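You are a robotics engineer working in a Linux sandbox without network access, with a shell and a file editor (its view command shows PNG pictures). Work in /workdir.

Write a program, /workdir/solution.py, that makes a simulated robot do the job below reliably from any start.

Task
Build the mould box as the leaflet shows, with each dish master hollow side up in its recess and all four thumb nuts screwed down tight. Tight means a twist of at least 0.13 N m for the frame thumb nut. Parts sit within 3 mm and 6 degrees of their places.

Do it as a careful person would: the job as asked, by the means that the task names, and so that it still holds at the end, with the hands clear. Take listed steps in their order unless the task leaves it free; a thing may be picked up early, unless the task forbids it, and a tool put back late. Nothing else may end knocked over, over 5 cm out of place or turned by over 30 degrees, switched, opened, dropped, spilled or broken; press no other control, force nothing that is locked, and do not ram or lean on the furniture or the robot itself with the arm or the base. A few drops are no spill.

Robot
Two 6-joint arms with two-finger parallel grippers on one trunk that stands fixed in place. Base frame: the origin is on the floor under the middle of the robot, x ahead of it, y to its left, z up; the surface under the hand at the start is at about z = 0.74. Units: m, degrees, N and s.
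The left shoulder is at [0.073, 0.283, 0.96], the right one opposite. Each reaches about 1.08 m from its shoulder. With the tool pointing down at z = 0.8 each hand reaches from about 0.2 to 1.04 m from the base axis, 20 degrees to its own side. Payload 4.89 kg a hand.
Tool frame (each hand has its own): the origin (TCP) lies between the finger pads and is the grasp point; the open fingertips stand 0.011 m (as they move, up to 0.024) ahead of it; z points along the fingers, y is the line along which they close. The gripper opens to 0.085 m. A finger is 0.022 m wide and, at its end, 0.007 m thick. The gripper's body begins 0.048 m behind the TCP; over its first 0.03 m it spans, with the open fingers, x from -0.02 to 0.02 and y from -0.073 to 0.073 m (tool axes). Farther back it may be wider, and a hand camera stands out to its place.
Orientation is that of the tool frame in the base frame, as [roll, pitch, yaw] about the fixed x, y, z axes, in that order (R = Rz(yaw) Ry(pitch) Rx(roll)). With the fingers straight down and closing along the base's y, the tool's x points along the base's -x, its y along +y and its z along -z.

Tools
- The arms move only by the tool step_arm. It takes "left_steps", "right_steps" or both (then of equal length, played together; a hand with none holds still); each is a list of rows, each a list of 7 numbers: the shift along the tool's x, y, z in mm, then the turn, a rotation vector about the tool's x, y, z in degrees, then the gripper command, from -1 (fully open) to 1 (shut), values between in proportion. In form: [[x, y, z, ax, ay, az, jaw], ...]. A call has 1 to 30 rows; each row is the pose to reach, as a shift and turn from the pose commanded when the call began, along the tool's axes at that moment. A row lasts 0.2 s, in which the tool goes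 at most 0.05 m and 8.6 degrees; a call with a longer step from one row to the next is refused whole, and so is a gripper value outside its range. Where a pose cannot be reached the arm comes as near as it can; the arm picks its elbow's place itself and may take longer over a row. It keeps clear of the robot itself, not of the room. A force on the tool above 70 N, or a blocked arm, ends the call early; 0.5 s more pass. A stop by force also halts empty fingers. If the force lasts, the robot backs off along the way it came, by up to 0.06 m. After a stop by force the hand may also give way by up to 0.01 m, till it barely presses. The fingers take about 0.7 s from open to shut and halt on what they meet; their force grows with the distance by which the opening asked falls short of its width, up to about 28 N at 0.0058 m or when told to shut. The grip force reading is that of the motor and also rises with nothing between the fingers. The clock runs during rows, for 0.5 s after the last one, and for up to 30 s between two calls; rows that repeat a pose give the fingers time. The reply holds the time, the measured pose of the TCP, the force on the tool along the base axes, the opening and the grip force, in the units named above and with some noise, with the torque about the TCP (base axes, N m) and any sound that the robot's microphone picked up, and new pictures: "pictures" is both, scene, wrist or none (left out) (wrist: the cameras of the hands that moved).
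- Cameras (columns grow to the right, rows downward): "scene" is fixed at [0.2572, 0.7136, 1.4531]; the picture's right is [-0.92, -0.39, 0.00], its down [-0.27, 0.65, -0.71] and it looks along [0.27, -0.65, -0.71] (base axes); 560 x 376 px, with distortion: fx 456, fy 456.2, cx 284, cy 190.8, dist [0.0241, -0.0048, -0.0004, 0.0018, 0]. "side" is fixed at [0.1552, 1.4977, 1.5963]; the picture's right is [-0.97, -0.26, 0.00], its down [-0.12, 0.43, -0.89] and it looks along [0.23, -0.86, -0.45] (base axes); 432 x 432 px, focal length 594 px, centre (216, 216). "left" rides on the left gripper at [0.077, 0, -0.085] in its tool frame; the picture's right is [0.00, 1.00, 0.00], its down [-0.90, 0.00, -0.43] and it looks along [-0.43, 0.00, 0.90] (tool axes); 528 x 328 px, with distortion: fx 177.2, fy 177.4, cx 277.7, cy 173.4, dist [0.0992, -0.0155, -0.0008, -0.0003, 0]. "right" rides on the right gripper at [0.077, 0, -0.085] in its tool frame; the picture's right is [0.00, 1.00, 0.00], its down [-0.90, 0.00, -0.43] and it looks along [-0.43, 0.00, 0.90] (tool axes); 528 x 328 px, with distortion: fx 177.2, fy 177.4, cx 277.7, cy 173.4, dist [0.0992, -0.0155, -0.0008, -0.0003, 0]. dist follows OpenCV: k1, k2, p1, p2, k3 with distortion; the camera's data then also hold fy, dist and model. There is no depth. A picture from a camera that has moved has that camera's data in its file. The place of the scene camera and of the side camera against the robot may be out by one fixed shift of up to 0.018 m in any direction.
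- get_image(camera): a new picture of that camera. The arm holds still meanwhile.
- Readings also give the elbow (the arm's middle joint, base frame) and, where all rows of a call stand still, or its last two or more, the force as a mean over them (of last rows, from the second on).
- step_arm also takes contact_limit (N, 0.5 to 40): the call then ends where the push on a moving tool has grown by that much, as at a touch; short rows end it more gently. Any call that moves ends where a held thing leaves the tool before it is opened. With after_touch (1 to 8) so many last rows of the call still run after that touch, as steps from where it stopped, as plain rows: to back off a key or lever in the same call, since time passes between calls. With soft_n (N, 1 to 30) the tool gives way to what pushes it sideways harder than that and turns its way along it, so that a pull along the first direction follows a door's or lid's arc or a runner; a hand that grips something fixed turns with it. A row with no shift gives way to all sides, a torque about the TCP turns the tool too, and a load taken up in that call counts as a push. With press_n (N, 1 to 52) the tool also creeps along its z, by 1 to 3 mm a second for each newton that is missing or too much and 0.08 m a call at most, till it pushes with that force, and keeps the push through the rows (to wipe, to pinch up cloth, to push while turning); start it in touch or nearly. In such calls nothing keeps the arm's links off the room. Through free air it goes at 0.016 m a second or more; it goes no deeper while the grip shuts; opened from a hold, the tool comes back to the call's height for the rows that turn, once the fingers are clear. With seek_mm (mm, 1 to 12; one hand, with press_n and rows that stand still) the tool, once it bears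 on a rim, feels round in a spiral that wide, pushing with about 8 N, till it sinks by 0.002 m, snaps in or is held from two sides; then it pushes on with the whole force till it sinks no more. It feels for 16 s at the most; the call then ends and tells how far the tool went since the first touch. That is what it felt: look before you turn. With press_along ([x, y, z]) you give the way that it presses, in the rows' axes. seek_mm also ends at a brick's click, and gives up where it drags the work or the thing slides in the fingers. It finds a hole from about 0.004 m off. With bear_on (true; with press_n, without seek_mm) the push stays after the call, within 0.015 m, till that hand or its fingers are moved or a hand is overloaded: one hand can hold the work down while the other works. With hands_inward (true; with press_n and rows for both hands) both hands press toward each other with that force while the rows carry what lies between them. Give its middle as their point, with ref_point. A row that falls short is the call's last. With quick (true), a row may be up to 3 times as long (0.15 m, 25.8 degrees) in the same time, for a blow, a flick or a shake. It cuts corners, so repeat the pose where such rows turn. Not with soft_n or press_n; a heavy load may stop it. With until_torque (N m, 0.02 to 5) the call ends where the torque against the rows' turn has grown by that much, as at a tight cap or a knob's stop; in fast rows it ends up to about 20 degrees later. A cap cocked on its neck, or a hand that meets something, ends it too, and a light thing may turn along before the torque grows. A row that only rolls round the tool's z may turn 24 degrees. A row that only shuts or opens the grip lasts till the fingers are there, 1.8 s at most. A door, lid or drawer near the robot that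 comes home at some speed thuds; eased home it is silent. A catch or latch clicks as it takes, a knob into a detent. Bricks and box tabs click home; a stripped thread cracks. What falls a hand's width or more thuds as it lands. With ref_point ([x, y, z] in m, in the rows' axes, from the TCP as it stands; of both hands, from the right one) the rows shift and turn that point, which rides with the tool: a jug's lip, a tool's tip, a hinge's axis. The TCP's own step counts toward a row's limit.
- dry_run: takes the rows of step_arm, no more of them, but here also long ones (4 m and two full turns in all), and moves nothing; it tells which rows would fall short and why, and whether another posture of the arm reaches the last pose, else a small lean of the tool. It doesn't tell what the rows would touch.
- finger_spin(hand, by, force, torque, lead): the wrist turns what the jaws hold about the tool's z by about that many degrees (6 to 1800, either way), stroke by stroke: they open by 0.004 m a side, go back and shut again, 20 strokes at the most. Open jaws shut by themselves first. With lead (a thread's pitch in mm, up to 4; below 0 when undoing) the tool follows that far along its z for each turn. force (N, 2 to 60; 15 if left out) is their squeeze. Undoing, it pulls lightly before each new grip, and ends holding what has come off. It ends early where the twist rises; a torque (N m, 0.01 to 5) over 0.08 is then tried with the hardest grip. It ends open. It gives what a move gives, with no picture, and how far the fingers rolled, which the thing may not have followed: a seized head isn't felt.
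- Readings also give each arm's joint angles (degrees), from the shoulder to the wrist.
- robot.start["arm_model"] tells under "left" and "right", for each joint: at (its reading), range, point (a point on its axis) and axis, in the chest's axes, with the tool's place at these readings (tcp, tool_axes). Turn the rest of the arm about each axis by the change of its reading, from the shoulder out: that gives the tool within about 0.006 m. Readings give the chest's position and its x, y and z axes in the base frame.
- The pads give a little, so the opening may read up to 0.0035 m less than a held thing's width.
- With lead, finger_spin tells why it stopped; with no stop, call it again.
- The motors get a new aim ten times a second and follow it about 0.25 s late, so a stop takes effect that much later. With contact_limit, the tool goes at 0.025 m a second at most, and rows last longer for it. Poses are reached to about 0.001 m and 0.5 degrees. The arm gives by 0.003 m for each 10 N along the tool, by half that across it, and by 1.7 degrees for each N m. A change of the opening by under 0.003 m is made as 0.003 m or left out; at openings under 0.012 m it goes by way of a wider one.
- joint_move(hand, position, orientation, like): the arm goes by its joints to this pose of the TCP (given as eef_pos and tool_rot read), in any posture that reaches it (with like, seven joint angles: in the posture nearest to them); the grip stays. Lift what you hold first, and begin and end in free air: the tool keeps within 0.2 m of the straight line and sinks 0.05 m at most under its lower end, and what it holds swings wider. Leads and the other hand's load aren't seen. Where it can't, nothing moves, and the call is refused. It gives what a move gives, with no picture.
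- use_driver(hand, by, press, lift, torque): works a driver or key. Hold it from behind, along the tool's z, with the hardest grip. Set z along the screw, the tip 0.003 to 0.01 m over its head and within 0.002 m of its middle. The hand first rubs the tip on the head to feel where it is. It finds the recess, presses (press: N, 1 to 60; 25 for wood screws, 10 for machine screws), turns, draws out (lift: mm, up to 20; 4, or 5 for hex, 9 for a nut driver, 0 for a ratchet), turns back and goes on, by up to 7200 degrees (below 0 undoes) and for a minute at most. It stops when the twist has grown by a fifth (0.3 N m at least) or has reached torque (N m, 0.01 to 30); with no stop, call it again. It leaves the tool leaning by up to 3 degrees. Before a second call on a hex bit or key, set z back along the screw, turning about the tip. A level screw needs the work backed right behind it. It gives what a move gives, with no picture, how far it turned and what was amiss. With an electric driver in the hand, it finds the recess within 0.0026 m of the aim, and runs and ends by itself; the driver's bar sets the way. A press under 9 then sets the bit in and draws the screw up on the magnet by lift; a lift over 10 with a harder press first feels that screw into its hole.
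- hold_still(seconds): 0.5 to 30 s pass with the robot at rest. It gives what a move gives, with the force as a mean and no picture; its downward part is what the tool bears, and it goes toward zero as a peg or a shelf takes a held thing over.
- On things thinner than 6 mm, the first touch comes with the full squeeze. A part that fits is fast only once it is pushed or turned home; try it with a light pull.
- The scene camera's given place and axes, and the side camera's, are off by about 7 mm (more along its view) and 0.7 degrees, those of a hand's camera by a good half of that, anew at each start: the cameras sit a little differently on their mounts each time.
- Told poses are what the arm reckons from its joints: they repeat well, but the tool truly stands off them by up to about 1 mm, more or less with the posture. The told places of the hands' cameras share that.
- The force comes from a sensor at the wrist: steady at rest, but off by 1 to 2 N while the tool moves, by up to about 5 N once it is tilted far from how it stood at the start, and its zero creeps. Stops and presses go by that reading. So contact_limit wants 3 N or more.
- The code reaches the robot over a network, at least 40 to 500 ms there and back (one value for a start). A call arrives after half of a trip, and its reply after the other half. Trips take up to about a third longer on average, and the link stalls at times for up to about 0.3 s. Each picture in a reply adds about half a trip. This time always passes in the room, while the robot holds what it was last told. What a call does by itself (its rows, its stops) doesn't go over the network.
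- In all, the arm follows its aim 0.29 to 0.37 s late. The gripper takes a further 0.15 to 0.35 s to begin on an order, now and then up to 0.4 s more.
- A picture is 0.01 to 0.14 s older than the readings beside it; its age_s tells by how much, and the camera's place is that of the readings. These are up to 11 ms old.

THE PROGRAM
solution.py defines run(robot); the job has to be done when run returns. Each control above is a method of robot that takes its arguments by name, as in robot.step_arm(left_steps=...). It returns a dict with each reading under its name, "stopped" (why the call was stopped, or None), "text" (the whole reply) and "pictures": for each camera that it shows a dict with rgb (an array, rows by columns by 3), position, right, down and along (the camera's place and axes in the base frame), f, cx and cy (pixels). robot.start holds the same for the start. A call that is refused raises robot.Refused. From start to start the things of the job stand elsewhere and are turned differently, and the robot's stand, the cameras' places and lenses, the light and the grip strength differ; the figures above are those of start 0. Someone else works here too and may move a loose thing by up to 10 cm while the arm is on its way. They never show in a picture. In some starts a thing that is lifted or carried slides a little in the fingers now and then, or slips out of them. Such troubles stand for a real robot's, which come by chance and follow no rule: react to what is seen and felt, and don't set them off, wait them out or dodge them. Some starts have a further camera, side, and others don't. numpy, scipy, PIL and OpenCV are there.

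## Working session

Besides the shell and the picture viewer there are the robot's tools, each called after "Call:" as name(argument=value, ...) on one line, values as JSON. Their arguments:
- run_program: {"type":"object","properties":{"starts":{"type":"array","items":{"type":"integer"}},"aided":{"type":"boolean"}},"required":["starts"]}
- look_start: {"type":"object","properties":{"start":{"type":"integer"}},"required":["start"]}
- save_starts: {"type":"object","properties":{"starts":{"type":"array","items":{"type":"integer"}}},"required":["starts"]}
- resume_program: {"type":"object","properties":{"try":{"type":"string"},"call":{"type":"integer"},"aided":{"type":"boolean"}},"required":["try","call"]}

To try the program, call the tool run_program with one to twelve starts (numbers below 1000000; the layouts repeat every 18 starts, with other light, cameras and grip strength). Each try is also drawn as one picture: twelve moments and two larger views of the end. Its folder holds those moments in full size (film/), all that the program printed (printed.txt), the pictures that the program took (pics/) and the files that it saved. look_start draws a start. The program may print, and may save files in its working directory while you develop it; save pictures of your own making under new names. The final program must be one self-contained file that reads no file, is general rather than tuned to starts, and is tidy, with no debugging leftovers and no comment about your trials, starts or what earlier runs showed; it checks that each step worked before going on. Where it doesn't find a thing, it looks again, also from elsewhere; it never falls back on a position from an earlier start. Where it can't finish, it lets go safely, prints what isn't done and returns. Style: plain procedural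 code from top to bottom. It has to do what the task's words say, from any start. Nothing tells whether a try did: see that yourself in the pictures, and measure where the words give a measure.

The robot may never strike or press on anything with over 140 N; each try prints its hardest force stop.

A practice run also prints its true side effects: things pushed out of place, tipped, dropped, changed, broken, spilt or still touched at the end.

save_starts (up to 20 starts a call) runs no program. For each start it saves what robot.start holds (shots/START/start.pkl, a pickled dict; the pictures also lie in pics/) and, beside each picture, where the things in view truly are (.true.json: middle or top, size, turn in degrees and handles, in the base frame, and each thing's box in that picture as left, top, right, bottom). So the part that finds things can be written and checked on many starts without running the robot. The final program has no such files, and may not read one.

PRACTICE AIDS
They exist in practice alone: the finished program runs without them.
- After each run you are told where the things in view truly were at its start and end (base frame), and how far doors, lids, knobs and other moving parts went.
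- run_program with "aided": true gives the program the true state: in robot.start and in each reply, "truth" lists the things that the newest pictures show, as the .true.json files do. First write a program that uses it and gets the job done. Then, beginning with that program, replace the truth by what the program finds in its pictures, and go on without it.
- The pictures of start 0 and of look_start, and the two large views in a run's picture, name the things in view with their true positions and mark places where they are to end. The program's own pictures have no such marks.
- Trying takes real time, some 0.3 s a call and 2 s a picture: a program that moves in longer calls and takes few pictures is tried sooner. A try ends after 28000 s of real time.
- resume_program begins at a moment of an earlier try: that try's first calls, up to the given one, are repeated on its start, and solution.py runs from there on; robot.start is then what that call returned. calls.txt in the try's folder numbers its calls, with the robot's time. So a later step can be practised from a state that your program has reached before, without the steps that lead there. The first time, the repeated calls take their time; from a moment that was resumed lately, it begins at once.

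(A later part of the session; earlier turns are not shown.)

```bash
cd /workdir && cat src/60_things.py src/65_survey.py src/70_plan.py
```

```text
# ---------------------------------------------------------------- keeping track of the things on the table

SMALL_PARTS = {"round dish": 1, "hexagonal dish": 1, "square dish": 1, "triangular dish": 1, "post": 4, "nut": 4}


def add_thing(kind, pose):
    """A thing that has been built in has a seat: its pose on the base."""
    world.things.append(SimpleNamespace(kind=kind, shape=SHAPES[kind], pose=pose, seat=None))
    return world.things[-1]


def forget(thing):
    world.things = [other for other in world.things if other is not thing]


def things_of(kind):
    return [thing for thing in world.things if thing.kind == kind]


def neighbours(place, radius, but=None):
    return [thing for thing in world.things if thing is not but
            and np.linalg.norm(thing.pose[:2, 3] - place[:2]) < radius + np.linalg.norm(thing.shape.corners[:, :2], axis=1).max()]


def screens_at(place, but=None, radius=70):
    """The solids that may hide something at this place."""
    return [planes for thing in neighbours(place, radius, but) if thing.kind != "mat"
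            for planes in moved_solids(thing.pose, thing.shape.solids, -0.5)]


def clear_views(views, place, others=()):
    """The views that show a place, the nearest first."""
    def shows(view):
        pixel = project(view, place[None])
        return (in_picture(view, pixel, 12)[0] and not sample(gripper_mask(view), pixel[None])[0, 0]
                and not hidden(place[None], camera_of(view)[:3, 3], others)[0])
    return sorted(filter(shows, views), key=lambda view: np.linalg.norm(camera_of(view)[:3, 3] - place))


def colour_share(view, thing):
    """How much of the thing's place in the picture has its colour; None where too little of it can be seen."""
    points = carry(thing.pose, 0.8 * thing.shape.edges[::3, :3])
    pixels = project(view, points)
    seen = in_picture(view, pixels) & (sample(gripper_mask(view), pixels[None])[0] == 0)
    seen &= ~hidden(points, camera_of(view)[:3, 3], screens_at(thing.pose[:3, 3], thing))
    return sample(colour_mask(view, thing.shape.colour), pixels[None, seen]).mean() if seen.mean() > 0.5 else None


def stray_patches(view, kind):
    """The places of the patches that have this kind's colour and about its size, and that no known thing accounts for."""
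    shape, eye = SHAPES[kind], camera_of(view)[:3, 3]
    known = [carry(thing.pose, thing.shape.corners) for thing in world.things if thing.shape.colour or thing.kind in ("rack", "block")]
    free = (covered_by(view, known, 3) | gripper_mask(view)) == 0
    count, _, boxes, middles = cv2.connectedComponentsWithStats(colour_mask(view, shape.colour) & free)
    size, patches = np.ptp(shape.corners, axis=0), []
    for area, middle in zip(boxes[1:, 4], middles[1:]):
        place = at_level(view, middle, MAT + size[2] / 2 - 3)[0]
        on_mat, distance = carry(inverse(world.mat.pose), place), np.linalg.norm(place - eye)
        share = area * (distance / view.lens[0, 0]) ** 2 * (unit(place - eye) @ camera_of(view)[:3, 2]) ** 3 / size[:2].prod()
        if 0.3 < share < (2 if kind == "nut" else 6) and -225 < on_mat[0] < 230 and abs(on_mat[1]) < 560 and distance < 450:
            patches.append((distance, place))
    return patches


def notice(views, but=None):
    """Drops the small parts that the views no longer show, and adds those that they newly show."""
    for thing in world.things:
        if thing.kind in SMALL_PARTS and thing.seat is None and thing is not but:
            near = [view for view in views[-1:] if np.linalg.norm(camera_of(view)[:3, 3] - thing.pose[:3, 3]) < 330]
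            if any(share is not None and share < 0.25 for share in (colour_share(view, thing) for view in near)):
                forget(thing)
    for kind, count in SMALL_PARTS.items():
        tried = []
        while len(things_of(kind)) + sum(plan.kind == kind for plan in world.holding.values()) < count and len(tried) < 12:
            patches = sorted((patch for view in views for patch in stray_patches(view, kind)), key=lambda patch: patch[0])
            seeds = [place for _, place in patches if all(np.linalg.norm(place - old) > 5 for old in tried)]
            if not seeds:
                break
            tried.append(seeds[0])
            others = screens_at(seeds[0])
            shown = clear_views(views, seeds[0], others)[:4]
            if len(shown) > 1:
                pose, mark = find_coloured(shown, SHAPES[kind], seeds[0], others)
                if mark > 0.35 and clearance(carry(pose, 0.6 * SHAPES[kind].corners), others) > 0:
                    add_thing(kind, pose)


def find_panels(views):
    """The dividers and walls that stand in the slots of the rack."""
    for slot in np.arange(-130, 131, 52):
        marks = []
        for kind in ("orange divider", "teal divider", "wall"):
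            shape = SHAPES[kind]
            pose = world.rack.pose @ flat(slot, 0, -SLOT_DEPTH - shape.corners[:, 2].min(), 90)
            shown, others = clear_views(views, pose[:3, 3] + 20 * UP)[:4], screens_at(pose[:3, 3])
            guesses = [pose @ flat(0, shift) for shift in (-4, 0, 4)]
            pose, backing = best_fit(shown, shape, guesses, (2, 2, 0.3, 0.5, 0.5, 0.5), (3, 2, 1.5), others)
            thing = SimpleNamespace(shape=shape, pose=pose)
            share = np.mean([colour_share(view, thing) or 0 for view in shown]) if shape.colour else 0.3
            marks.append((share, backing, kind, pose))
        _, backing, kind, pose = max(marks, key=lambda mark: mark[0])
        if backing > 0.3:
            add_thing(kind, pose)


# ---------------------------------------------------------------- looking round

SIDE = {"left": 1, "right": -1}


def park(hand):
    if hand not in world.parked:
        travel(hand, pointing_down((400, 430 * SIDE[hand], TABLE + 320)))
        world.parked.add(hand)


def use(hand):
    """Takes the other hand out of the way."""
    park(HANDS[1 - HANDS.index(hand)])
    world.parked.discard(hand)


def view_from(hand, pose):
    use(hand)
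    travel(hand, pose)
    return look(hand)


def aimed_at(hand, target, distance, heading=0, lean=0):
    """The tool pose from which the hand's camera looks at the target."""
    pose = pointing_down((0, 0, 0), heading, lean)
    camera = pose @ world.mount[hand]
    return shifted(pose, target - camera[:3, 3] - distance * camera[:3, 2])


def overview(hand):
    return [view_from(hand, pointing_down((x, 220 * SIDE[hand], TABLE + 250), 0, -5)) for x in (360, 600)]


def views_round_base(hand, base):
    stations = ((0, -15, 270, 30), (-75, -15, 250, 25), (75, -15, 250, 25), (0, 10, 240, -10), (0, -25, 190, 20))
    return [view_from(hand, aimed_at(hand, base[:3, 3] + spin((0, 0, heading)) @ (ahead, 0, 0), distance, heading, lean))
            for heading, lean, distance, ahead in stations]


def sweep(hand, shift=0):
    """Close views over this hand's half of the mat."""
    views = []
    for x, y in ((-90, 60), (-90, 220), (-90, 380), (110, 360), (110, 190)):
        place = carry(world.mat.pose, (x + shift / 2, SIDE[hand] * (y + shift), 165))
        views.append(view_from(hand, pointing_down(np.maximum(place, (NEAREST, -900, 0)), 0, -12)))
    return views


def look_about(hand, place):
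    """Looks from three sides at what lies about a place."""
    world.opening[hand], middle = OPEN, np.array([max(place[0], NEAREST), place[1], TABLE + 190])
    notice([view_from(hand, pointing_down(middle + (0, -heading / 2, 0), heading, -10)) for heading in (-60, 0, 60)])


def search():
    """Looks over the whole mat again."""
    views = []
    for hand in HANDS:
        world.opening[hand] = OPEN
        views += sweep(hand, 30) + overview(hand) + views_round_base(hand, world.base.pose)[1:3]
    notice(views)


def survey():
    views = overview("right") + overview("left")
    base, backing = find_flat(views, SHAPES["base"], BASE_TOP, (10, 10, 3, 1, 1, 3))
    if backing < 0.25:
        raise Trouble("the base is not found")
    found = []
    for hand in HANDS:
        round_base = views_round_base(hand, base)
        found.append(calibrate(round_base, base))
        views += round_base
        if hand == "left":
            world.mat = add_thing("mat", find_flat(views[:4], SHAPES["mat"], MAT, LEVEL)[0])
        views += sweep(hand)
    world.base = add_thing("base", nudged(found[0], difference(found[1], found[0]) / 2))
    frame = add_thing("frame", find_flat(views[:4], SHAPES["frame"], MAT + 20, LEVEL)[0])
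    for x, y in CORNERS:
        add_thing("block", frame.pose @ flat(STUD * x, STUD * y, -4))
    world.rack = add_thing("rack", world.mat.pose @ flat(0, -285, 15))
    find_panels(views)
    notice(views)


# ---------------------------------------------------------------- choosing a hand and a grasp

LEANS = np.arange(-180, 180, 15.0)


def pinches_of(kind):
    """Where the fingers may close on a part: (spot, heading, width, how far the tips reach past the spot, cost)."""
    sides = SHAPES[kind].sides
    headings = np.arange(0, 360, max(360 / sides, 15)) + 90
    if kind == "triangular dish":
        return [(spin((0, 0, heading)) @ (0, 7, z), heading + turn, 42, 3, abs(z)) for heading in headings for turn in (0, 180) for z in (0, 4, -4)]
    if "dish" in kind:
        width = {4: 40, 6: 44}.get(sides, 46)
        return [((0, 0, z), heading, width, 3, abs(z)) for heading in headings for z in (0, 4, -4)]
    if kind == "post":
        return [((0, 0, z), heading, 26, reach, 8 - reach) for heading in headings for z in (12, -12) for reach in (8, 0)]
    if kind == "nut":
        return [(spin((0, 0, heading)) @ (x, 0, 0), heading, 22, reach, 3 * (3 - reach) + 2 * abs(x))
                for heading in headings for reach in (3, 1, -1) for x in (0, 4, -4)]
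    if kind == "frame":
        return [(spin((0, 0, heading)) @ (x, 88, 0), heading + turn, 24, 11, abs(x) / 5) for heading in headings for turn in (0, 180) for x in (0, 30, -30)]
    return [((-21, 0, 15), 0, 6, 8, 0), ((21, 0, 15), 180, 6, 8, 0)]


@cache
def grasps_of(kind):
    grasps = []
    for spot, heading, width, reach, cost in pinches_of(kind):
        for lean in LEANS:
            depth = reach + 4 * abs(np.sin(np.radians(lean))) * (kind != "nut")
            pose = backed(pointing_down(spot, heading, lean), fingertip(width) - depth)
            grasps.append(SimpleNamespace(pose=pose, width=width, cost=cost, straight=lean % 180 == 0))
    return grasps


def same_looking(kind):
    """The turns that leave a part as it was."""
    turns = [flat(yaw=yaw) for yaw in np.arange(0, 360, max(360 / SHAPES[kind].sides, 30))]
    return turns + [turn @ OVER for turn in turns if kind in ("post", "nut", "wall", "frame")]


def strain(hand, poses):
    """How awkward tool poses are for an arm; infinite where it is no use trying."""
    wrist = poses[..., :3, 3] - 220 * poses[..., :3, 2]
    radius = np.hypot(wrist[..., 0] - 60, wrist[..., 1] - 420 * SIDE[hand])
    lean = np.degrees(np.arccos(np.clip(-poses[..., 2, 2], -1, 1)))
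    turn = abs(np.degrees(np.arctan2(-poses[..., 1, 0] - poses[..., 0, 1], poses[..., 1, 1] - poses[..., 0, 0])))
    cost = lean + np.maximum(radius - 760, 0) / 4 + np.maximum(320 - radius, 0) / 4 + turn / 15 + np.maximum(turn - 100, 0) / 2
    across = -SIDE[hand] * wrist[..., 1]
    cost += np.clip(260 - wrist[..., 0], 0, 30) * abs(poses[..., 0, 1]) + np.maximum(across - 240, 0) / 3
    return np.where((lean < 62) & (turn < 140) & (radius < 900) & (radius > 258) & (across < 350), cost, np.inf)


def room_for(pose, opening, but=None):
    """The gripper's least distance from the table, the leaflet and the things about it."""
    corners = carry(pose, np.vstack(gripper_pieces(opening)))
    leaflet = solid(np.array([(x + back, y, z) for x, z in ((225, -9), (285, 250)) for back in (0, 150) for y in (-330, 480)]))
    room = min(corners[:, 2].min() - TABLE, clearance(corners, moved_solids(world.mat.pose, [leaflet])) + 10)
    for thing in neighbours(pose[:3, 3], 130, but):
        points = carry(inverse(pose) @ thing.pose, thing.shape.edges[:, :3])
        room = min(room, clearance(corners, moved_solids(thing.pose, thing.shape.solids)),
                   clearance(points[points[:, 2] < 40], gripper_solids(round(opening))))
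    return room


def crowding(room):
    return np.inf if room < 0.8 else 25 * max(0, 1 / room - 1 / 7)


def approach_of(thing, grasp):
    """The opening with which to come down on a part, and how tight it is there."""
    pose = thing.pose @ grasp.pose
    shut = room_for(pose, grasp.width, thing)
    return min((crowding(min(shut, room_for(pose, grasp.width + spare, thing))) + 2 * (16 - spare), grasp.width + spare) for spare in (16, 11, 7))


def plan_move(thing, goals, hands=HANDS, straight=False):
    """The best way to take a part to one of the goals, each a pose and a cost; None if there is no way."""
    grasps = [grasp for grasp in grasps_of(thing.kind) if grasp.straight or not straight]
    poses, queue = np.array([grasp.pose for grasp in grasps]), []
    targets = [(goal, turn, cost) for goal, cost in goals for turn in same_looking(thing.kind)]
    for hand in hands:
        first = strain(hand, thing.pose @ poses) + [grasp.cost for grasp in grasps] + 3 * (hand in world.parked)
        for mishap in world.mishaps:
            first += 25 * (abs(thing.pose @ poses - mishap)[:, :3] * (30, 30, 30, 1) < 5).all((1, 2))
        for number, (goal, turn, cost) in enumerate(targets):
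            costs = first + 1.5 * strain(hand, goal @ turn @ poses) + cost
            queue += [(costs[which], False, hand, which, number) for which in np.flatnonzero(np.isfinite(costs))]
    heapq.heapify(queue)
    approaches, releases, refused = {}, {}, {hand: [] for hand in hands}
    while queue:
        cost, checked, hand, which, number = heapq.heappop(queue)
        if len(refused[hand]) > 40:
            continue
        grasp, goal = grasps[which], targets[number][0] @ targets[number][1]
        pick, place = thing.pose @ grasp.pose, goal @ grasp.pose
        key = place.round(1).tobytes()
        if not checked:
            if which not in approaches:
                approaches[which] = approach_of(thing, grasp)
            if key not in releases and np.isfinite(approaches[which][0]):
                releases[key] = crowding(min(room_for(place, grasp.width + spare, thing) for spare in (0, 8)))
            if np.isfinite(approaches[which][0]) and np.isfinite(releases[key]):
                heapq.heappush(queue, (cost + approaches[which][0] + releases[key], True, hand, which, number))
        elif not any(np.linalg.norm(difference(pose, bad)) < 12 for bad in refused[hand] for pose in (pick, place)):
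            use(hand)
            way_in = overhead(world.aim[hand], backed(pick, 70)) + [pick]
            if not in_reach(hand, way_in):
                refused[hand].append(pick)
            elif not in_reach(hand, way_in + overhead(pick, place)):
                refused[hand].append(place)
            else:
                return SimpleNamespace(hand=hand, grasp=grasp, opening=approaches[which][1], goal=goal, target=targets[number], cost=cost)
    return None


def resting_places(shape, pose):
    """Free spots on the mat that suit both arms, with the part upright, or on its side if it has to be turned over."""
    lies = make_pose(axes=spin((0, 90 * (shape.hollow and tilt_of(pose) > 110), 0)))
    size, spots = np.linalg.norm(shape.corners[:, :2], axis=1).max(), []
    for x in np.arange(-130, 131, 20):
        for y in np.arange(-180, 361, 20):
            place = carry(world.mat.pose, (x, y, 0))
            solids = [planes for other in neighbours(place, 90) if other.kind != "mat" for planes in moved_solids(other.pose, other.shape.solids)]
            room = clearance(place + np.outer((7, 16), UP), solids) - size
            cost = max(strain(hand, pointing_down(place)) for hand in HANDS) + 2 * max(0, 50 - room)
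            if room > 15 and np.isfinite(cost):
                spots.append((cost + np.linalg.norm(place - pose[:3, 3]) / 40, tuple(place)))
    lowest = carry(lies, shape.corners)[:, 2].min()
    yaws = np.arange(0, 360 if tilt_of(lies) else max(360 / shape.sides, 30), 30)
    return [(flat(*place[:2], MAT - lowest, yaw) @ lies, cost) for cost, place in sorted(spots)[:9:4] for yaw in yaws]
```

```bash
cd /workdir && cat src/80_handle.py src/85_build.py src/90_job.py
```

```text
# ---------------------------------------------------------------- picking up and setting down

PANELS = ("orange divider", "teal divider", "wall")
FIRM, LOOSE = (1.5, 0.4, 0.05, 0.05, 0.05, 0.2), (3, 0.4, 3, 0.2, 6, 0.3)


def refit(thing, views):
    """Measures a loose thing anew. Tells whether it is still there."""
    others = screens_at(thing.pose[:3, 3], thing)
    if thing.kind in SMALL_PARTS:
        pose, mark = find_coloured(views, thing.shape, thing.pose[:3, 3], others)
    else:
        guesses = [thing.pose @ flat(*shift) for shift in ((0, 0), (0, 3), (0, -3), (4, 0), (-4, 0))]
        pose, mark = best_fit(views, thing.shape, guesses, (3, 3, 0.03, 0.02, 0.02, 1), (4, 3, 2, 1.5), others)
    note("refit", thing, pose, mark)
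    if mark > 0.4:
        thing.pose = min((pose @ turn for turn in same_looking(thing.kind)), key=lambda way: np.linalg.norm(difference(way, thing.pose)[3:]))
    return mark > 0.4


def standoff(pose):
    """The pose backed off till the fingertips are above anything that may stand on the table."""
    return backed(pose, max(40, (MAT + 85 - pose[2, 3]) / -pose[2, 2]))


def side_view(hand, thing, pose):
    """A second view of a thing, from well beside the one that the given tool pose has."""
    eye, place = (pose @ world.mount[hand])[:3, 3], (max(thing.pose[0, 3], NEAREST), thing.pose[1, 3], ABOVE_ALL + 25)
    stations = [pointing_down(place, heading) for heading in range(-90, 91, 30)]
    return view_from(hand, min(stations, key=lambda station: strain(hand, station) + crowding(room_for(station, OPEN) - 10)
                               - min(np.linalg.norm((station @ world.mount[hand])[:2, 3] - eye[:2]), 120) / 3))


def pick_up(thing, goals, straight=False):
    """Takes a part so that it can go to one of the goals. Gives the plan, or None if there is no way."""
    plan = plan_move(thing, goals, straight=straight)
    if plan is None:
        return None
    hand = plan.hand
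    world.opening[hand] = OPEN
    views = [side_view(hand, thing, standoff(thing.pose @ plan.grasp.pose))]
    for _ in range(3):
        over = standoff(thing.pose @ plan.grasp.pose)
        views.append(view_from(hand, over))
        if not refit(thing, views[:1] + views[-1:]):
            forget(thing)
            look_about(hand, thing.pose[:3, 3])
            raise Trouble(f"the {thing.kind} is not where it was")
        notice(views, thing)
        plan = plan_move(thing, goals, [hand], straight)
        if plan is None:
            return None
        if np.linalg.norm(difference(standoff(thing.pose @ plan.grasp.pose), over)) < 35:
            break
    grip = thing.pose @ plan.grasp.pose
    move(hand, standoff(grip), pace=12, opening=plan.opening, rest=3)
    if not steer(hand, backed(grip, 25), grip, pace=5, contact_limit=6):
        move(hand, standoff(grip), pace=15)
        world.mishaps.append(grip)
        raise Trouble(f"the fingers met something on the way to the {thing.kind}")
    plan.kind, plan.shape, plan.source = thing.kind, thing.shape, thing.pose
    close_on(plan, thing.pose)
    forget(thing)
    move(hand, raised(world.aim[hand], 20), pace=7)
    return plan


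def view_in_hand(hand):
    """The hand's view, and the same in the tool's own frame."""
    view = look(hand)
    return view, SimpleNamespace(**{**vars(view), "tool": np.eye(4)})


def agreement(view, shape, pose):
    """Like support, but the edges across the picture count as much as those along it."""
    match = match_edges(view, shape, pose, 2)
    return np.mean([(hits(match) * share).sum() / (share.sum() + 1) for share in (match.across ** 2).T])


def close_on(plan, pose, shifts=(0,)):
    """Grips the part that has this pose, and notes how it looks in the fingers."""
    hand, centred = plan.hand, inverse(plan.grasp.pose)
    move(hand, opening=0)
    if abs(opening_of(hand) - plan.grasp.width + 0.5) > 3:
        note("missed", plan)
        world.mishaps.append(world.aim[hand])
        let_go(hand, plan.opening)
        raise Trouble(f"the grip missed the {plan.kind}")
    guess = nudged(centred, difference(inverse(tool(hand)) @ pose, centred) * (1, 0, 1, 0, 1, 0))
    inside = view_in_hand(hand)[1]
    fits = [fit([inside], plan.shape, shifted(guess, (shift, 0, 0)), FIRM, (3, 2, 1.5))[0] for shift in shifts]
    plan.held = plan.gripped = max(fits, key=lambda held: agreement(inside, plan.shape, held))
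    plan.seeming = fit([inside], plan.shape, plan.held, LOOSE, (2, 1.5))[0]
    note("gripped", plan, guess, agreement(inside, plan.shape, plan.held))
    world.holding[hand] = plan


def let_go(hand, opening):
    world.holding.pop(hand, None)
    move(hand, opening=opening)
    move(hand, backed(world.aim[hand], 30), pace=8)
    move(hand, standoff(world.aim[hand]), pace=20, rest=1)


def measure_hold(plan):
    """Finds how the part sits in the fingers: as it was gripped, unless it now looks otherwise. Gives the view."""
    view, inside = view_in_hand(plan.hand)
    slides = [make_pose((x, 0, z), spin((0, turn, 0))) @ plan.seeming for x in (0, -4, 4) for z in (0, 5, 10) for turn in (0, -7, 7)]
    fits = [fit([inside], plan.shape, guess, LOOSE, (4, 3, 2, 1.5))[0] for guess in slides]
    marks = [agreement(inside, plan.shape, pose) for pose in fits]
    seeming = fits[np.argmax(marks)]
    change, gain = difference(seeming, plan.seeming), max(marks) - agreement(inside, plan.shape, plan.seeming)
    plan.slid = gain > 0.12 and np.linalg.norm(change[[0, 2, 4]]) > 2
    if plan.slid and plan.kind not in PANELS:
        plan.gripped, plan.seeming = nudged(plan.gripped, change), seeming
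    plan.held = fit([inside], plan.shape, plan.gripped, FIRM, (2, 1.5))[0]
    note("hold", plan, plan.slid, change, gain, max(marks))
    return view


def lower_to_touch(plan, place):
    travel(plan.hand, raised(place, 30))
    steer(plan.hand, raised(place, -12), pace=4, contact_limit=3)


def set_down(plan, goal):
    travel(plan.hand, raised(goal @ inverse(plan.held), 30))
    measure_hold(plan)
    lower_to_touch(plan, goal @ inverse(plan.held))
    add_thing(plan.kind, raised(tool(plan.hand) @ plan.held, goal[2, 3] - (tool(plan.hand) @ plan.held)[2, 3]))
    let_go(plan.hand, plan.grasp.width + 10)


def put_aside(plan):
    """Sets a small part down on a free spot, and any other where it came from."""
    hand, goals = plan.hand, []
    if plan.kind in SMALL_PARTS:
        now = tool(hand) @ plan.held
        goals = [(goal @ turn, cost) for goal, cost in resting_places(plan.shape, now) for turn in same_looking(plan.kind)]
        goals = sorted((cost + strain(hand, goal @ inverse(plan.held)), number, goal) for number, (goal, cost) in enumerate(goals))
    fitting = (goal for _, _, goal in goals[:40] if room_for(goal @ inverse(plan.held), plan.grasp.width + 10) > 1
               and in_reach(hand, overhead(world.aim[hand], goal @ inverse(plan.held))))
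    set_down(plan, next(fitting, plan.source))


def grip_afresh(plan):
    """Stands a panel on the rack's top between the loosened fingers, so that it comes level, and grips it again."""
    slot = carry(inverse(world.rack.pose), plan.source[:3, 3])[0]
    stand = shifted(plan.source, SLOT_DEPTH * UP - 16 * np.sign(slot) * world.rack.pose[:3, 0])
    place = stand @ plan.grasp.pose
    lower_to_touch(plan, place)
    del world.holding[plan.hand]
    move(plan.hand, opening=13)
    steer(plan.hand, place, pace=3, contact_limit=6)
    close_on(plan, stand, range(-10, 11, 2))
    move(plan.hand, raised(world.aim[plan.hand], 20), pace=7)


# ---------------------------------------------------------------- building in

SEARCH = at_height(np.r_[[[0, 0]], polygon(6, 1.2)], 0)
SEATED = 1.8
TIGHT = 0.2


def built_shape():
    """The base together with what has been built onto it."""
    parts = [(np.eye(4), world.base.shape)] + [(thing.seat, thing.shape) for thing in world.things if thing.seat is not None]
    return make_shape(np.vstack([moved_edges(seat, shape.edges) for seat, shape in parts]),
                      [planes for seat, shape in parts for planes in moved_solids(seat, shape.solids)], world.base.shape.corners, 1)


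def measure_base(views, others=(), slack=(2, 2, 0.1, 0.03, 0.03, 0.3)):
    """The base's pose as these views show it."""
    loose = [planes for thing in neighbours(world.base.pose[:3, 3], 50) if thing.seat is None and thing.kind in SMALL_PARTS
             for planes in moved_solids(thing.pose, thing.shape.solids)]
    base, backing = fit(views, built_shape(), world.base.pose, slack, (4, 3, 2, 1.5), loose + list(others))
    note("base", base, backing)
    if backing < 0.4:
        world.base_lost = True
        raise Trouble("the base is not where it was")
    return base


def book_base(pose):
    world.base.pose, world.base_lost = pose, False
    for thing in world.things:
        if thing.seat is not None:
            thing.pose = pose @ thing.seat


def find_base_again():
    middle, shape = world.base.pose[:2, 3], built_shape()
    views = views_round_base("left", world.base.pose)[:3]
    found = find_flat(views, SHAPES["base"], BASE_TOP, (10, 10, 3, 1, 1, 3), (), middle - 130, middle + 130)[0]
    guesses = [world.base.pose] + [found @ flat(yaw=yaw) for yaw in (0, 90, 180, 270)]
    pose, backing = best_fit(views, shape, guesses, (5, 5, 3, 1, 1, 3))
    if backing > 0.4:
        book_base(pose)


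def line_up(plan, seat):
    """Looks at the part and the base together. Gives the tool pose that puts the part on its seat."""
    view = measure_hold(plan)
    return measure_base([view], moved_solids(view.tool @ plan.held, plan.shape.solids, 1.5)) @ seat @ inverse(plan.held)


def hover_over(plan, seat, entry):
    """Brings the part to just above the height at which it enters. Gives the tool pose that puts it on its seat,
    or None if it meets something on the way."""
    travel(plan.hand, raised(world.base.pose @ seat @ inverse(plan.held), entry + 25))
    if steer(plan.hand, raised(line_up(plan, seat), entry + 4), pace=5, rest=1, contact_limit=5):
        return line_up(plan, seat)
    note("met", plan)
    return None


def slide_home(plan, goal, entry):
    """Lowers the part, giving way to whatever pushes it sideways. Where one end of a wall catches on its post,
    the wall is shifted toward the other. Gives how far above its seat the part stays."""
    hand, left = plan.hand, entry + 3
    steer(hand, raised(goal, left), pace=8, contact_limit=5)
    free = felt_by(hand)
    for _ in range(9):
        entering = plan.kind == "wall" and left > entry - 8
        steer(hand, raised(goal, left - 6 if entering else -4), pace=3, contact_limit=5)
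        move(hand, raised(world.aim[hand], -2.5))
        push = felt_by(hand) - free
        left, sideways = tool(hand)[2, 3] - goal[2, 3], np.linalg.norm(push[:2])
        lever = push[3:] @ tool(hand)[:3, 1] / max(push[2], 1) - plan.held[0, 3]
        note("insert", plan, left, push[:3], lever)
        shift = np.r_[push[:2] / max(5, sideways), 0] * (sideways > 1.2)
        goal = shifted(goal, shift)
        if entering and push[2] > 2.5 and abs(lever) > 45 and left > entry - 8:
            goal, left = shifted(goal, -0.6 * np.sign(lever) * goal[:3, 0]), entry + 3
            move(hand, raised(world.aim[hand], 7), pace=4)
            steer(hand, raised(goal, left))
            continue
        move(hand, shifted(world.aim[hand], shift + UP * np.clip(push[2] / 3.3, 0, 2.5)))
        if push[2] > 3.5 and (sideways < 1.2 or left < SEATED):
            break
    return left


def record_seated(plan, seat):
    """Looks at the part that has just been let go, and books it as built in if it sits on its seat."""
    thing = add_thing(plan.kind, world.base.pose @ seat)
    move(plan.hand, opening=OPEN)
    views = [look(plan.hand)]
    views.append(side_view(plan.hand, thing, world.aim[plan.hand]))
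    base = measure_base(views, moved_solids(thing.pose, plan.shape.solids, 1.5), (2, 2, 2, 0.3, 0.3, 0.3))
    guesses = [raised(base @ seat, height) for height in (0, 4, 8)]
    pose, backing = best_fit(views, plan.shape, guesses, (2, 2, 2, 2, 2, 3), (4, 3, 2, 1.5), screens_at(thing.pose[:3, 3], thing))
    off = difference(inverse(base) @ pose, seat)
    note("placed", plan, off, backing)
    if backing < 0.55 or np.linalg.norm(off[:2]) > 2.5 or off[2] > 3.5 or np.linalg.norm(off[3:5]) > 4:
        thing.pose = pose
        raise Trouble(f"the {plan.kind} does not sit as it should")
    thing.seat = nudged(seat, off * (1, 1, 0, 0, 0, 1))
    book_base(nudged(world.base.pose, difference(base, world.base.pose) * (0.5, 0.5, 0, 0, 0, 0.5)))


def build_in(plan, seat, entry):
    """Sets the held part on its seat. A panel that has slid in the fingers, or will not go in, is gripped afresh."""
    hand = plan.hand
    for shift in SEARCH:
        goal = hover_over(plan, seat, entry)
        if plan.kind in PANELS and plan.slid:
            grip_afresh(plan)
            goal = hover_over(plan, seat, entry)
        left = entry + 25 if goal is None else slide_home(plan, shifted(goal, shift), entry)
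        if left < SEATED or (plan.kind == "post" and left < entry - 25):
            let_go(hand, plan.grasp.width + 8)
            return record_seated(plan, seat)
        move(hand, raised(world.aim[hand], max(entry - left, 0) + 12), pace=8, rest=1)
        if plan.kind in PANELS:
            grip_afresh(plan)
    raise Trouble(f"the {plan.kind} does not go in")


def start_thread(plan, seat, entry):
    """Sets the nut on its stud and turns it till a light pull shows that the thread has taken. Gives its seated pose."""
    hand = plan.hand
    for shift in SEARCH:
        goal = hover_over(plan, seat, entry)
        if goal is None:
            break
        free, goal = felt_by(hand), shifted(goal, shift)
        steer(hand, raised(goal, entry + 2), raised(goal, -1), pace=2, contact_limit=3)
        note("touch", plan, tool(hand)[2, 3] - goal[2, 3])
        start, nut = raised(world.aim[hand], -1), goal @ plan.held
        stud = make_pose(nut[:3, 3], world.base.pose[:3, :3])
        move(hand, *(stud @ flat(0, 0, -turn / 360, -turn) @ inverse(stud) @ start for turn in range(0, 89, 8)))
        note("turned", plan, tool(hand)[2, 3] - goal[2, 3])
        move(hand, raised(world.aim[hand], 3))
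        pull = free[2] - felt_by(hand)[2]
        note("pull", plan, pull, tool(hand)[2, 3] - goal[2, 3])
        if pull > 1.8:
            move(hand, raised(world.aim[hand], -pull / 3))
            return stud
        move(hand, raised(world.aim[hand], 10))
    raise Trouble("the nut does not take its thread")


def spin_down(hand, nut):
    """Turns a nut, stroke by stroke, with the camera on the robot's side. Gives the angle till it was tight, else 0."""
    tilt = spin(np.degrees(np.cross(UP, world.base.pose[:3, 2])))
    start, turned = backed(make_pose(nut[:3, 3], tilt @ pointing_down((0, 0, 0), 75)[:3, :3]), fingertip(22) - 2.5), 0
    move(hand, raised(world.aim[hand], 14), pace=8)
    move(hand, raised(start, 20))
    for _ in range(20):
        move(hand, start, pace=6, turn_pace=23)
        reply = command("finger_spin", hand=hand, by=150, force=15, torque=TIGHT, lead=1.0)
        world.aim[hand], world.opening[hand] = tool(hand), opening_of(hand)
        turned += reply["fingers rolled"]
        if reply["stopped"]:
            note("spun", SimpleNamespace(hand=hand), turned, difference(tool(hand), start)[:3])
            return turned if "twist" in reply["stopped"] else 0
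    return 0


def screw_on(plan, seat, entry):
    nut = start_thread(plan, seat, entry)
    del world.holding[plan.hand]
    move(plan.hand, opening=38)
    turned = spin_down(plan.hand, nut)
    let_go(plan.hand, 36)
    record_seated(plan, seat)
    if turned < 1000:
        raise Trouble("the nut does not run down")


# ---------------------------------------------------------------- the job

# The leaflet's steps: the part, how high above its seat it begins to enter, and its seats on the base.
STEPS = (
    ("round dish", 5, [flat(-40, 40, 7)]),
    ("hexagonal dish", 5, [flat(40, 40, 7)]),
    ("square dish", 5, [flat(-40, -40, 7)]),
    ("triangular dish", 5, [flat(46.5, -42, 7)]),
    ("orange divider", 6, [flat(0, 0, 17)]),
    ("teal divider", 40, [flat(0, 0, 17, 90)]),
    ("post", 68, [flat(STUD * x, STUD * y, 23) for x, y in CORNERS]),
    ("wall", 50, [flat(yaw=yaw) @ flat(0, STUD, 25) for yaw in (0, 90, 180, 270)]),
    ("frame", 14, [flat(0, 0, 54)]),
    ("nut", 6, [flat(STUD * x, STUD * y, 64) for x, y in CORNERS]),
)


def free_seats(kind, seats):
    taken = [thing.seat[:2, 3] for thing in things_of(kind) if thing.seat is not None]
    return [seat for seat in seats if all(np.linalg.norm(seat[:2, 3] - place) > 20 for place in taken)]


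def loose_parts(kind):
    return [thing for thing in things_of(kind) if thing.seat is None]


def leaning(thing):
    return min(tilt_of(thing.pose @ turn) for turn in same_looking(thing.kind))


def fetch_and_fit(kind, entry, seats):
    """Builds one part of this kind in; or, where no grasp serves for that, first sets it upright on a free spot."""
    if not loose_parts(kind):
        search()
    if not loose_parts(kind):
        raise Trouble(f"no {kind} is found")
    thing = min(loose_parts(kind), key=lambda thing: thing.pose[0, 3] / 100 + leaning(thing) - thing.pose[2, 3] / 5)
    plan = None if leaning(thing) > 30 else pick_up(thing, [(world.base.pose @ seat, 0) for seat in seats], kind == "nut")
    if plan:
        note("plan", plan)
        (screw_on if kind == "nut" else build_in)(plan, inverse(world.base.pose) @ plan.goal, entry)
    else:
        plan = pick_up(thing, resting_places(thing.shape, thing.pose))
        if not plan:
            raise Trouble(f"the {kind} cannot be gripped where it lies")
        note("relay", plan)
        set_down(plan, plan.goal)


def tidy_up():
    """After a mishap: frees the hands, and looks for what has fallen."""
    for plan in list(world.holding.values()):
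        try:
            put_aside(plan)
        except Trouble as trouble:
            note("trouble", trouble)
    if world.base_lost:
        find_base_again()
    if world.lost_at is not None:
        place, world.lost_at = world.lost_at, None
        look_about(min(HANDS, key=lambda hand: strain(hand, pointing_down(np.maximum(place, (NEAREST, -900, 0))))), place)


def build():
    for kind, entry, seats in STEPS:
        for _ in range(2 * len(seats) + 5):
            if free_seats(kind, seats):
                try:
                    fetch_and_fit(kind, entry, free_seats(kind, seats))
                except Trouble as trouble:
                    note("trouble", trouble)
                    tidy_up()
        if free_seats(kind, seats):
            raise Trouble(f"the {kind} could not be built in")


def wake(robot):
    world.robot, world.now = robot, dict(robot.start)
    world.aim = {hand: tool(hand) for hand in HANDS}
    world.opening, world.doubt = dict.fromkeys(HANDS, OPEN), dict.fromkeys(HANDS, 8.0)
    world.mount = {hand: told_mount(hand, robot.start["pictures"][hand]) for hand in HANDS}
    world.things, world.parked, world.holding = [], set(), {}
    world.mishaps, world.lost_at, world.base_lost = [], None, False


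def run(robot):
    wake(robot)
    try:
        survey()
        build()
        print("The mould box is built.")
    except Trouble as trouble:
        print(f"Stopped: {trouble}.")
    for hand in HANDS:
        park(hand)
```

```bash
cd /workdir; ls; ls dev runs 2>/dev/null; cat dev/log.py dev/nospin.py dev/build.sh dev/sum.sh dev/ed.py dev/off.py dev/mkstate.py
```

```text
__pycache__
dev
pics
runs
shots
solution.py
src
start0
tmp
dev:
bias.py
build.sh
collect.py
ed.py
geo.py
head.py
inv.py
log.py
meas.py
mkstate.py
nospin.py
off.py
run1.py
sum.sh
xlib.py

runs:
002_start17
003_start12
004_start4
005_start4
006_start17
007_start1
007_start11
007_start15
007_start16
007_start2
007_start3
007_start5
007_start6
007_start8
007_start9
008_start11
008_start17
008_start3
008_start6
008_start8
008_start9
009_start4
010_start4
011_start4
012_start0
012_start17
012_start3
012_start6
013_start6
014_start4
015_start0
015_start17
015_start6
015_start8
016_start6
017_start6
018_start17
019_start11
019_start3
019_start6
019_start8


import pickle, time, traceback
np.set_printoptions(precision=1, suppress=True, linewidth=200)
LOG, OUT = [], open("notes.txt", "w")
CALLS = [0]
def say(*a): print("%5.0f #%d" % (world.now["t"], CALLS[0]), *[("%.2f" % x if isinstance(x, float) else x) for x in a], file=OUT, flush=True)
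_look = look
def look(hand):
    v = _look(hand); CALLS[0] += 0; v.truth = world.now.get("truth"); v.t = world.now["t"]; v.mount = world.mount[hand]
    LOG.append(SimpleNamespace(**{**vars(v), "rgb": np.uint8(v.rgb), "hsv": None, "masks": {}})); return v
_command = command
def command(control, **a):
    r = _command(control, **a); CALLS[0] += 1
    if r.get("stopped") and "as much as was asked" not in r["stopped"]: say("   stop:", str(r["stopped"])[:200])
    for k in r:
        if "sound" in k or "heard" in k or "reach" in k: say("   ", k, str(r[k])[:150])
    return r
_in_reach = in_reach
def in_reach(*a):
    CALLS[0] += 1; return _in_reach(*a)
STATES = {}
_fetch = fetch_and_fit
def snapshot():
    STATES[CALLS[0]] = (dict(world.mount), [(t.kind, t.pose, t.seat) for t in world.things], set(world.parked), dict(world.aim), dict(world.opening))
def fetch_and_fit(kind, *a):
    snapshot(); say("STEP", kind); return _fetch(kind, *a)
def note(what, plan, *a):
    if what == "trouble": return say("TROUBLE", plan)
    if what == "refit": return say("  refit", plan.kind, "view", len(LOG) - 1, a[0][:3, 3], "tilt %.0f" % tilt_of(a[0]), "moved", (a[0] - plan.pose)[:3, 3], a[1])
    if what == "base":
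        LOG[-1].base = plan; return say("    base", difference(plan, world.base.pose), a[0])
    h = plan.hand
    if what in ("plan", "relay"):
        say(what, plan.kind, h, "cost %.0f" % plan.cost, "open", plan.opening, "width %.1f" % opening_of(h), "heading %.0f lean %.0f" % (heading_of(tool(h)), lean_of(tool(h))), "-> heading %.0f" % heading_of(plan.goal @ plan.grasp.pose), plan.goal[:3, 3])
    elif what == "gripped":
        LOG[-1].gripped, LOG[-1].held, LOG[-1].kind, LOG[-1].seeming = a[0], plan.held, plan.kind, plan.seeming
        say("  gripped", len(LOG) - 1, difference(plan.held, a[0])[:3], "seeming", difference(plan.seeming, plan.held)[[0, 2, 4]], a[1])
    elif what == "hold":
        LOG[-1].gripped, LOG[-1].held, LOG[-1].kind, LOG[-1].seeming = plan.gripped, plan.held, plan.kind, plan.seeming
        say("  hold", len(LOG) - 1, difference(plan.held, plan.gripped)[:3], "SLID" if a[0] else "best", a[1][[0, 2, 4]], "gain", a[2], a[3])
    else:
        say(" ", what, *a, force_on(h), "w %.1f" % opening_of(h))
def dump(name="log.pkl"):
    pickle.dump((LOG, world.mount, [(t.kind, t.pose, t.seat) for t in world.things]), open(name, "wb")); pickle.dump(STATES, open("states.pkl", "wb"))
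_run = run
_search = search
def run(robot):
    try: _run(robot)
    except Exception: say(traceback.format_exc()); raise
    finally: dump()
def search():
    world.searches = getattr(world, "searches", 0) + 1
    if world.searches > 2: raise RuntimeError("too many searches")
    say("SEARCH"); _search()
def screw_on(plan, seat, entry):
    nut = start_thread(plan, seat, entry)
    let_go(plan.hand, 38); add_thing("nut", world.base.pose @ seat).seat = seat
#!/bin/bash
# usage: build.sh [extra files]  -> solution.py
cd /workdir; cat src/*.py "$@" > solution.py; python3 -m py_compile solution.py
#!/bin/bash
# short summary of runs: troubles, relays, slides, retries
for r in "$@"; do echo "== $r  $(tail -1 $r/notes.txt | cut -c1-12) inserts $(grep -c insert $r/notes.txt) grips $(grep -c gripped $r/notes.txt) $(cat $r/printed.txt | tail -1 | cut -c1-80)"; grep "TROUBLE\|SLID\|relay\|stop:\|heard\|SEARCH\|met\|missed\|Error\|reach" $r/notes.txt | cut -c1-150 | uniq | head -${N:-14}; done
def sub(f,a,b):
    f='/workdir/src/'+f; s=open(f).read(); assert s.count(a)==1,(f,s.count(a),a); open(f,'w').write(s.replace(a,b))
def func(f,name,text):
    """replace top-level def name in file f by text"""
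    import re
    f='/workdir/src/'+f; s=open(f).read(); m=re.search(r'^(@cache\n)?def %s\(.*?(?=^\S|\Z)'%name,s.replace('\n\n\n','\n\n\n'),re.S|re.M)
    a=m.start(); body=s.index('\n',s.index('def '+name,a))+1; n=re.search(r'^\S',s[body:],re.M); b=body+n.start() if n else len(s)
    open(f,'w').write(s[:a]+(text.strip('\n')+('\n\n\n' if n else '\n') if text else '')+s[b:])
import glob,sys,pickle,time,os
sys.path.insert(0,'/workdir/dev')
from geo import save,mont
exec(''.join(open(f).read() for f in sorted(glob.glob('/workdir/src/*.py'))))
np.set_printoptions(precision=1,suppress=True,linewidth=220)
STARTS=[1,2,3,5,6,8,9,11,15,16,17]
def dataset(s,cal=True):
    V,M=pickle.load(open(f'/workdir/runs/{"006" if s==17 else "007"}_start{s}/log.pkl','rb'))
    for v in V: v.rgb=np.float32(v.rgb); v.hsv=balanced(v.rgb); v.masks={}
    world.mount=dict(M); world.doubt={h:8.0 for h in HANDS}
    if cal: world.mount,world.base=pickle.load(open(f'/workdir/tmp/cal_{s}.pkl','rb')); world.doubt={h:2.0 for h in HANDS}
    T={}
    for v in V:
        for t in v.truth: T[t['name'],tuple(np.round(t['centre'],3))]=t
    return V,list(T.values())
def overlay(view,items,scale=3,margin=12,others=(),crop=True):
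    im=cv2.resize(np.uint8(view.rgb),None,fx=scale,fy=scale,interpolation=cv2.INTER_CUBIC); al=[]
    for shape,pose in items:
        idx,px,ac,alone=visible_edges(view,shape,pose,others); q=(px+.5)*scale-.5; al.append(q)
        for (u,v),a in zip(q,alone): cv2.circle(im,(int(u*16),int(v*16)),11,(255,255,255) if a else (255,0,255),-1,cv2.LINE_AA,4)
    q=np.vstack(al) if al else []
    if crop and len(q):
        a=np.maximum(q.min(0)-margin*scale,0).astype(int); b=(q.max(0)+margin*scale).astype(int); im=im[a[1]:b[1],a[0]:b[0]]
    return im
NAME={'round dish master':'round dish','hexagonal dish master':'hexagonal dish','square dish master':'square dish','triangular dish master':'triangular dish','grooved corner post':'post','wall panel':'wall','top frame':'frame','orange divider':'orange divider','teal divider':'teal divider','mould box base':'base'}
def wake(V):
    for v in V: v.rgb=np.float32(v.rgb); v.hsv=balanced(v.rgb); v.masks={}
    return V
def truth_of(V):
    T={}
    for v in V:
        for t in v.truth or []: T[t['name'],tuple(np.round(t['centre'],3))]=t
    return list(T.values())
def note(*a): pass
def state(run,call=None):
    S=pickle.load(open(run+'/states.pkl','rb'))
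    M,TH,parked,aim,op=S[call if call is not None else max(S)]
    world.mount=M; world.things=[]; world.parked=parked; world.mishaps=[]; world.holding={}; world.aim=aim; world.opening=op; world.doubt={h:2.0 for h in HANDS}
    for k,p,s in TH:
        t=add_thing(k,p); t.seat=s
        if k in('base','mat','rack'): setattr(world,k,t)
# usage: mkstate.py RUN [call]  -> tmp/state.py : survey() is replaced by restoring that moment
import sys,pickle,base64,os
import numpy as np
if len(sys.argv)>2:
    M,TH,parked,aim,op=pickle.load(open(sys.argv[1]+'/states.pkl','rb'))[int(sys.argv[2])]
else:
    L,M,TH=pickle.load(open(sys.argv[1]+'/log.pkl','rb')); parked=set()
s=base64.b64encode(pickle.dumps(({h:m.tolist() for h,m in M.items()},[(k,p.tolist(),None if s is None else s.tolist()) for k,p,s in TH],parked))).decode()
open('/workdir/tmp/state.py','w').write(f'''
def wake(robot):
    world.robot, world.now = robot, dict(robot.start)
    world.aim={{h:tool(h) for h in HANDS}}; world.opening={{h:min(OPEN,opening_of(h)) for h in HANDS}}; world.doubt=dict.fromkeys(HANDS,2.0)
    world.things, world.parked, world.holding, world.mishaps, world.lost_at = [], set(), {{}}, [], None
    world.base_lost=False; CALLS[0]={sys.argv[2] if len(sys.argv)>2 else 0}
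def survey():
    import base64
    M,TH,world.parked=pickle.loads(base64.b64decode("{s}"))
    world.mount={{h:np.array(m) for h,m in M.items()}}
    for k,p,s in TH:
        t=add_thing(k,np.array(p)); t.seat=None if s is None else np.array(s)
        if k in("base","mat","rack"): setattr(world,k,t)
    if not things_of("block"):
        for x,y in CORNERS: add_thing("block", world.mat.pose @ flat(60+STUD*x,270+STUD*y,12))
''')
```

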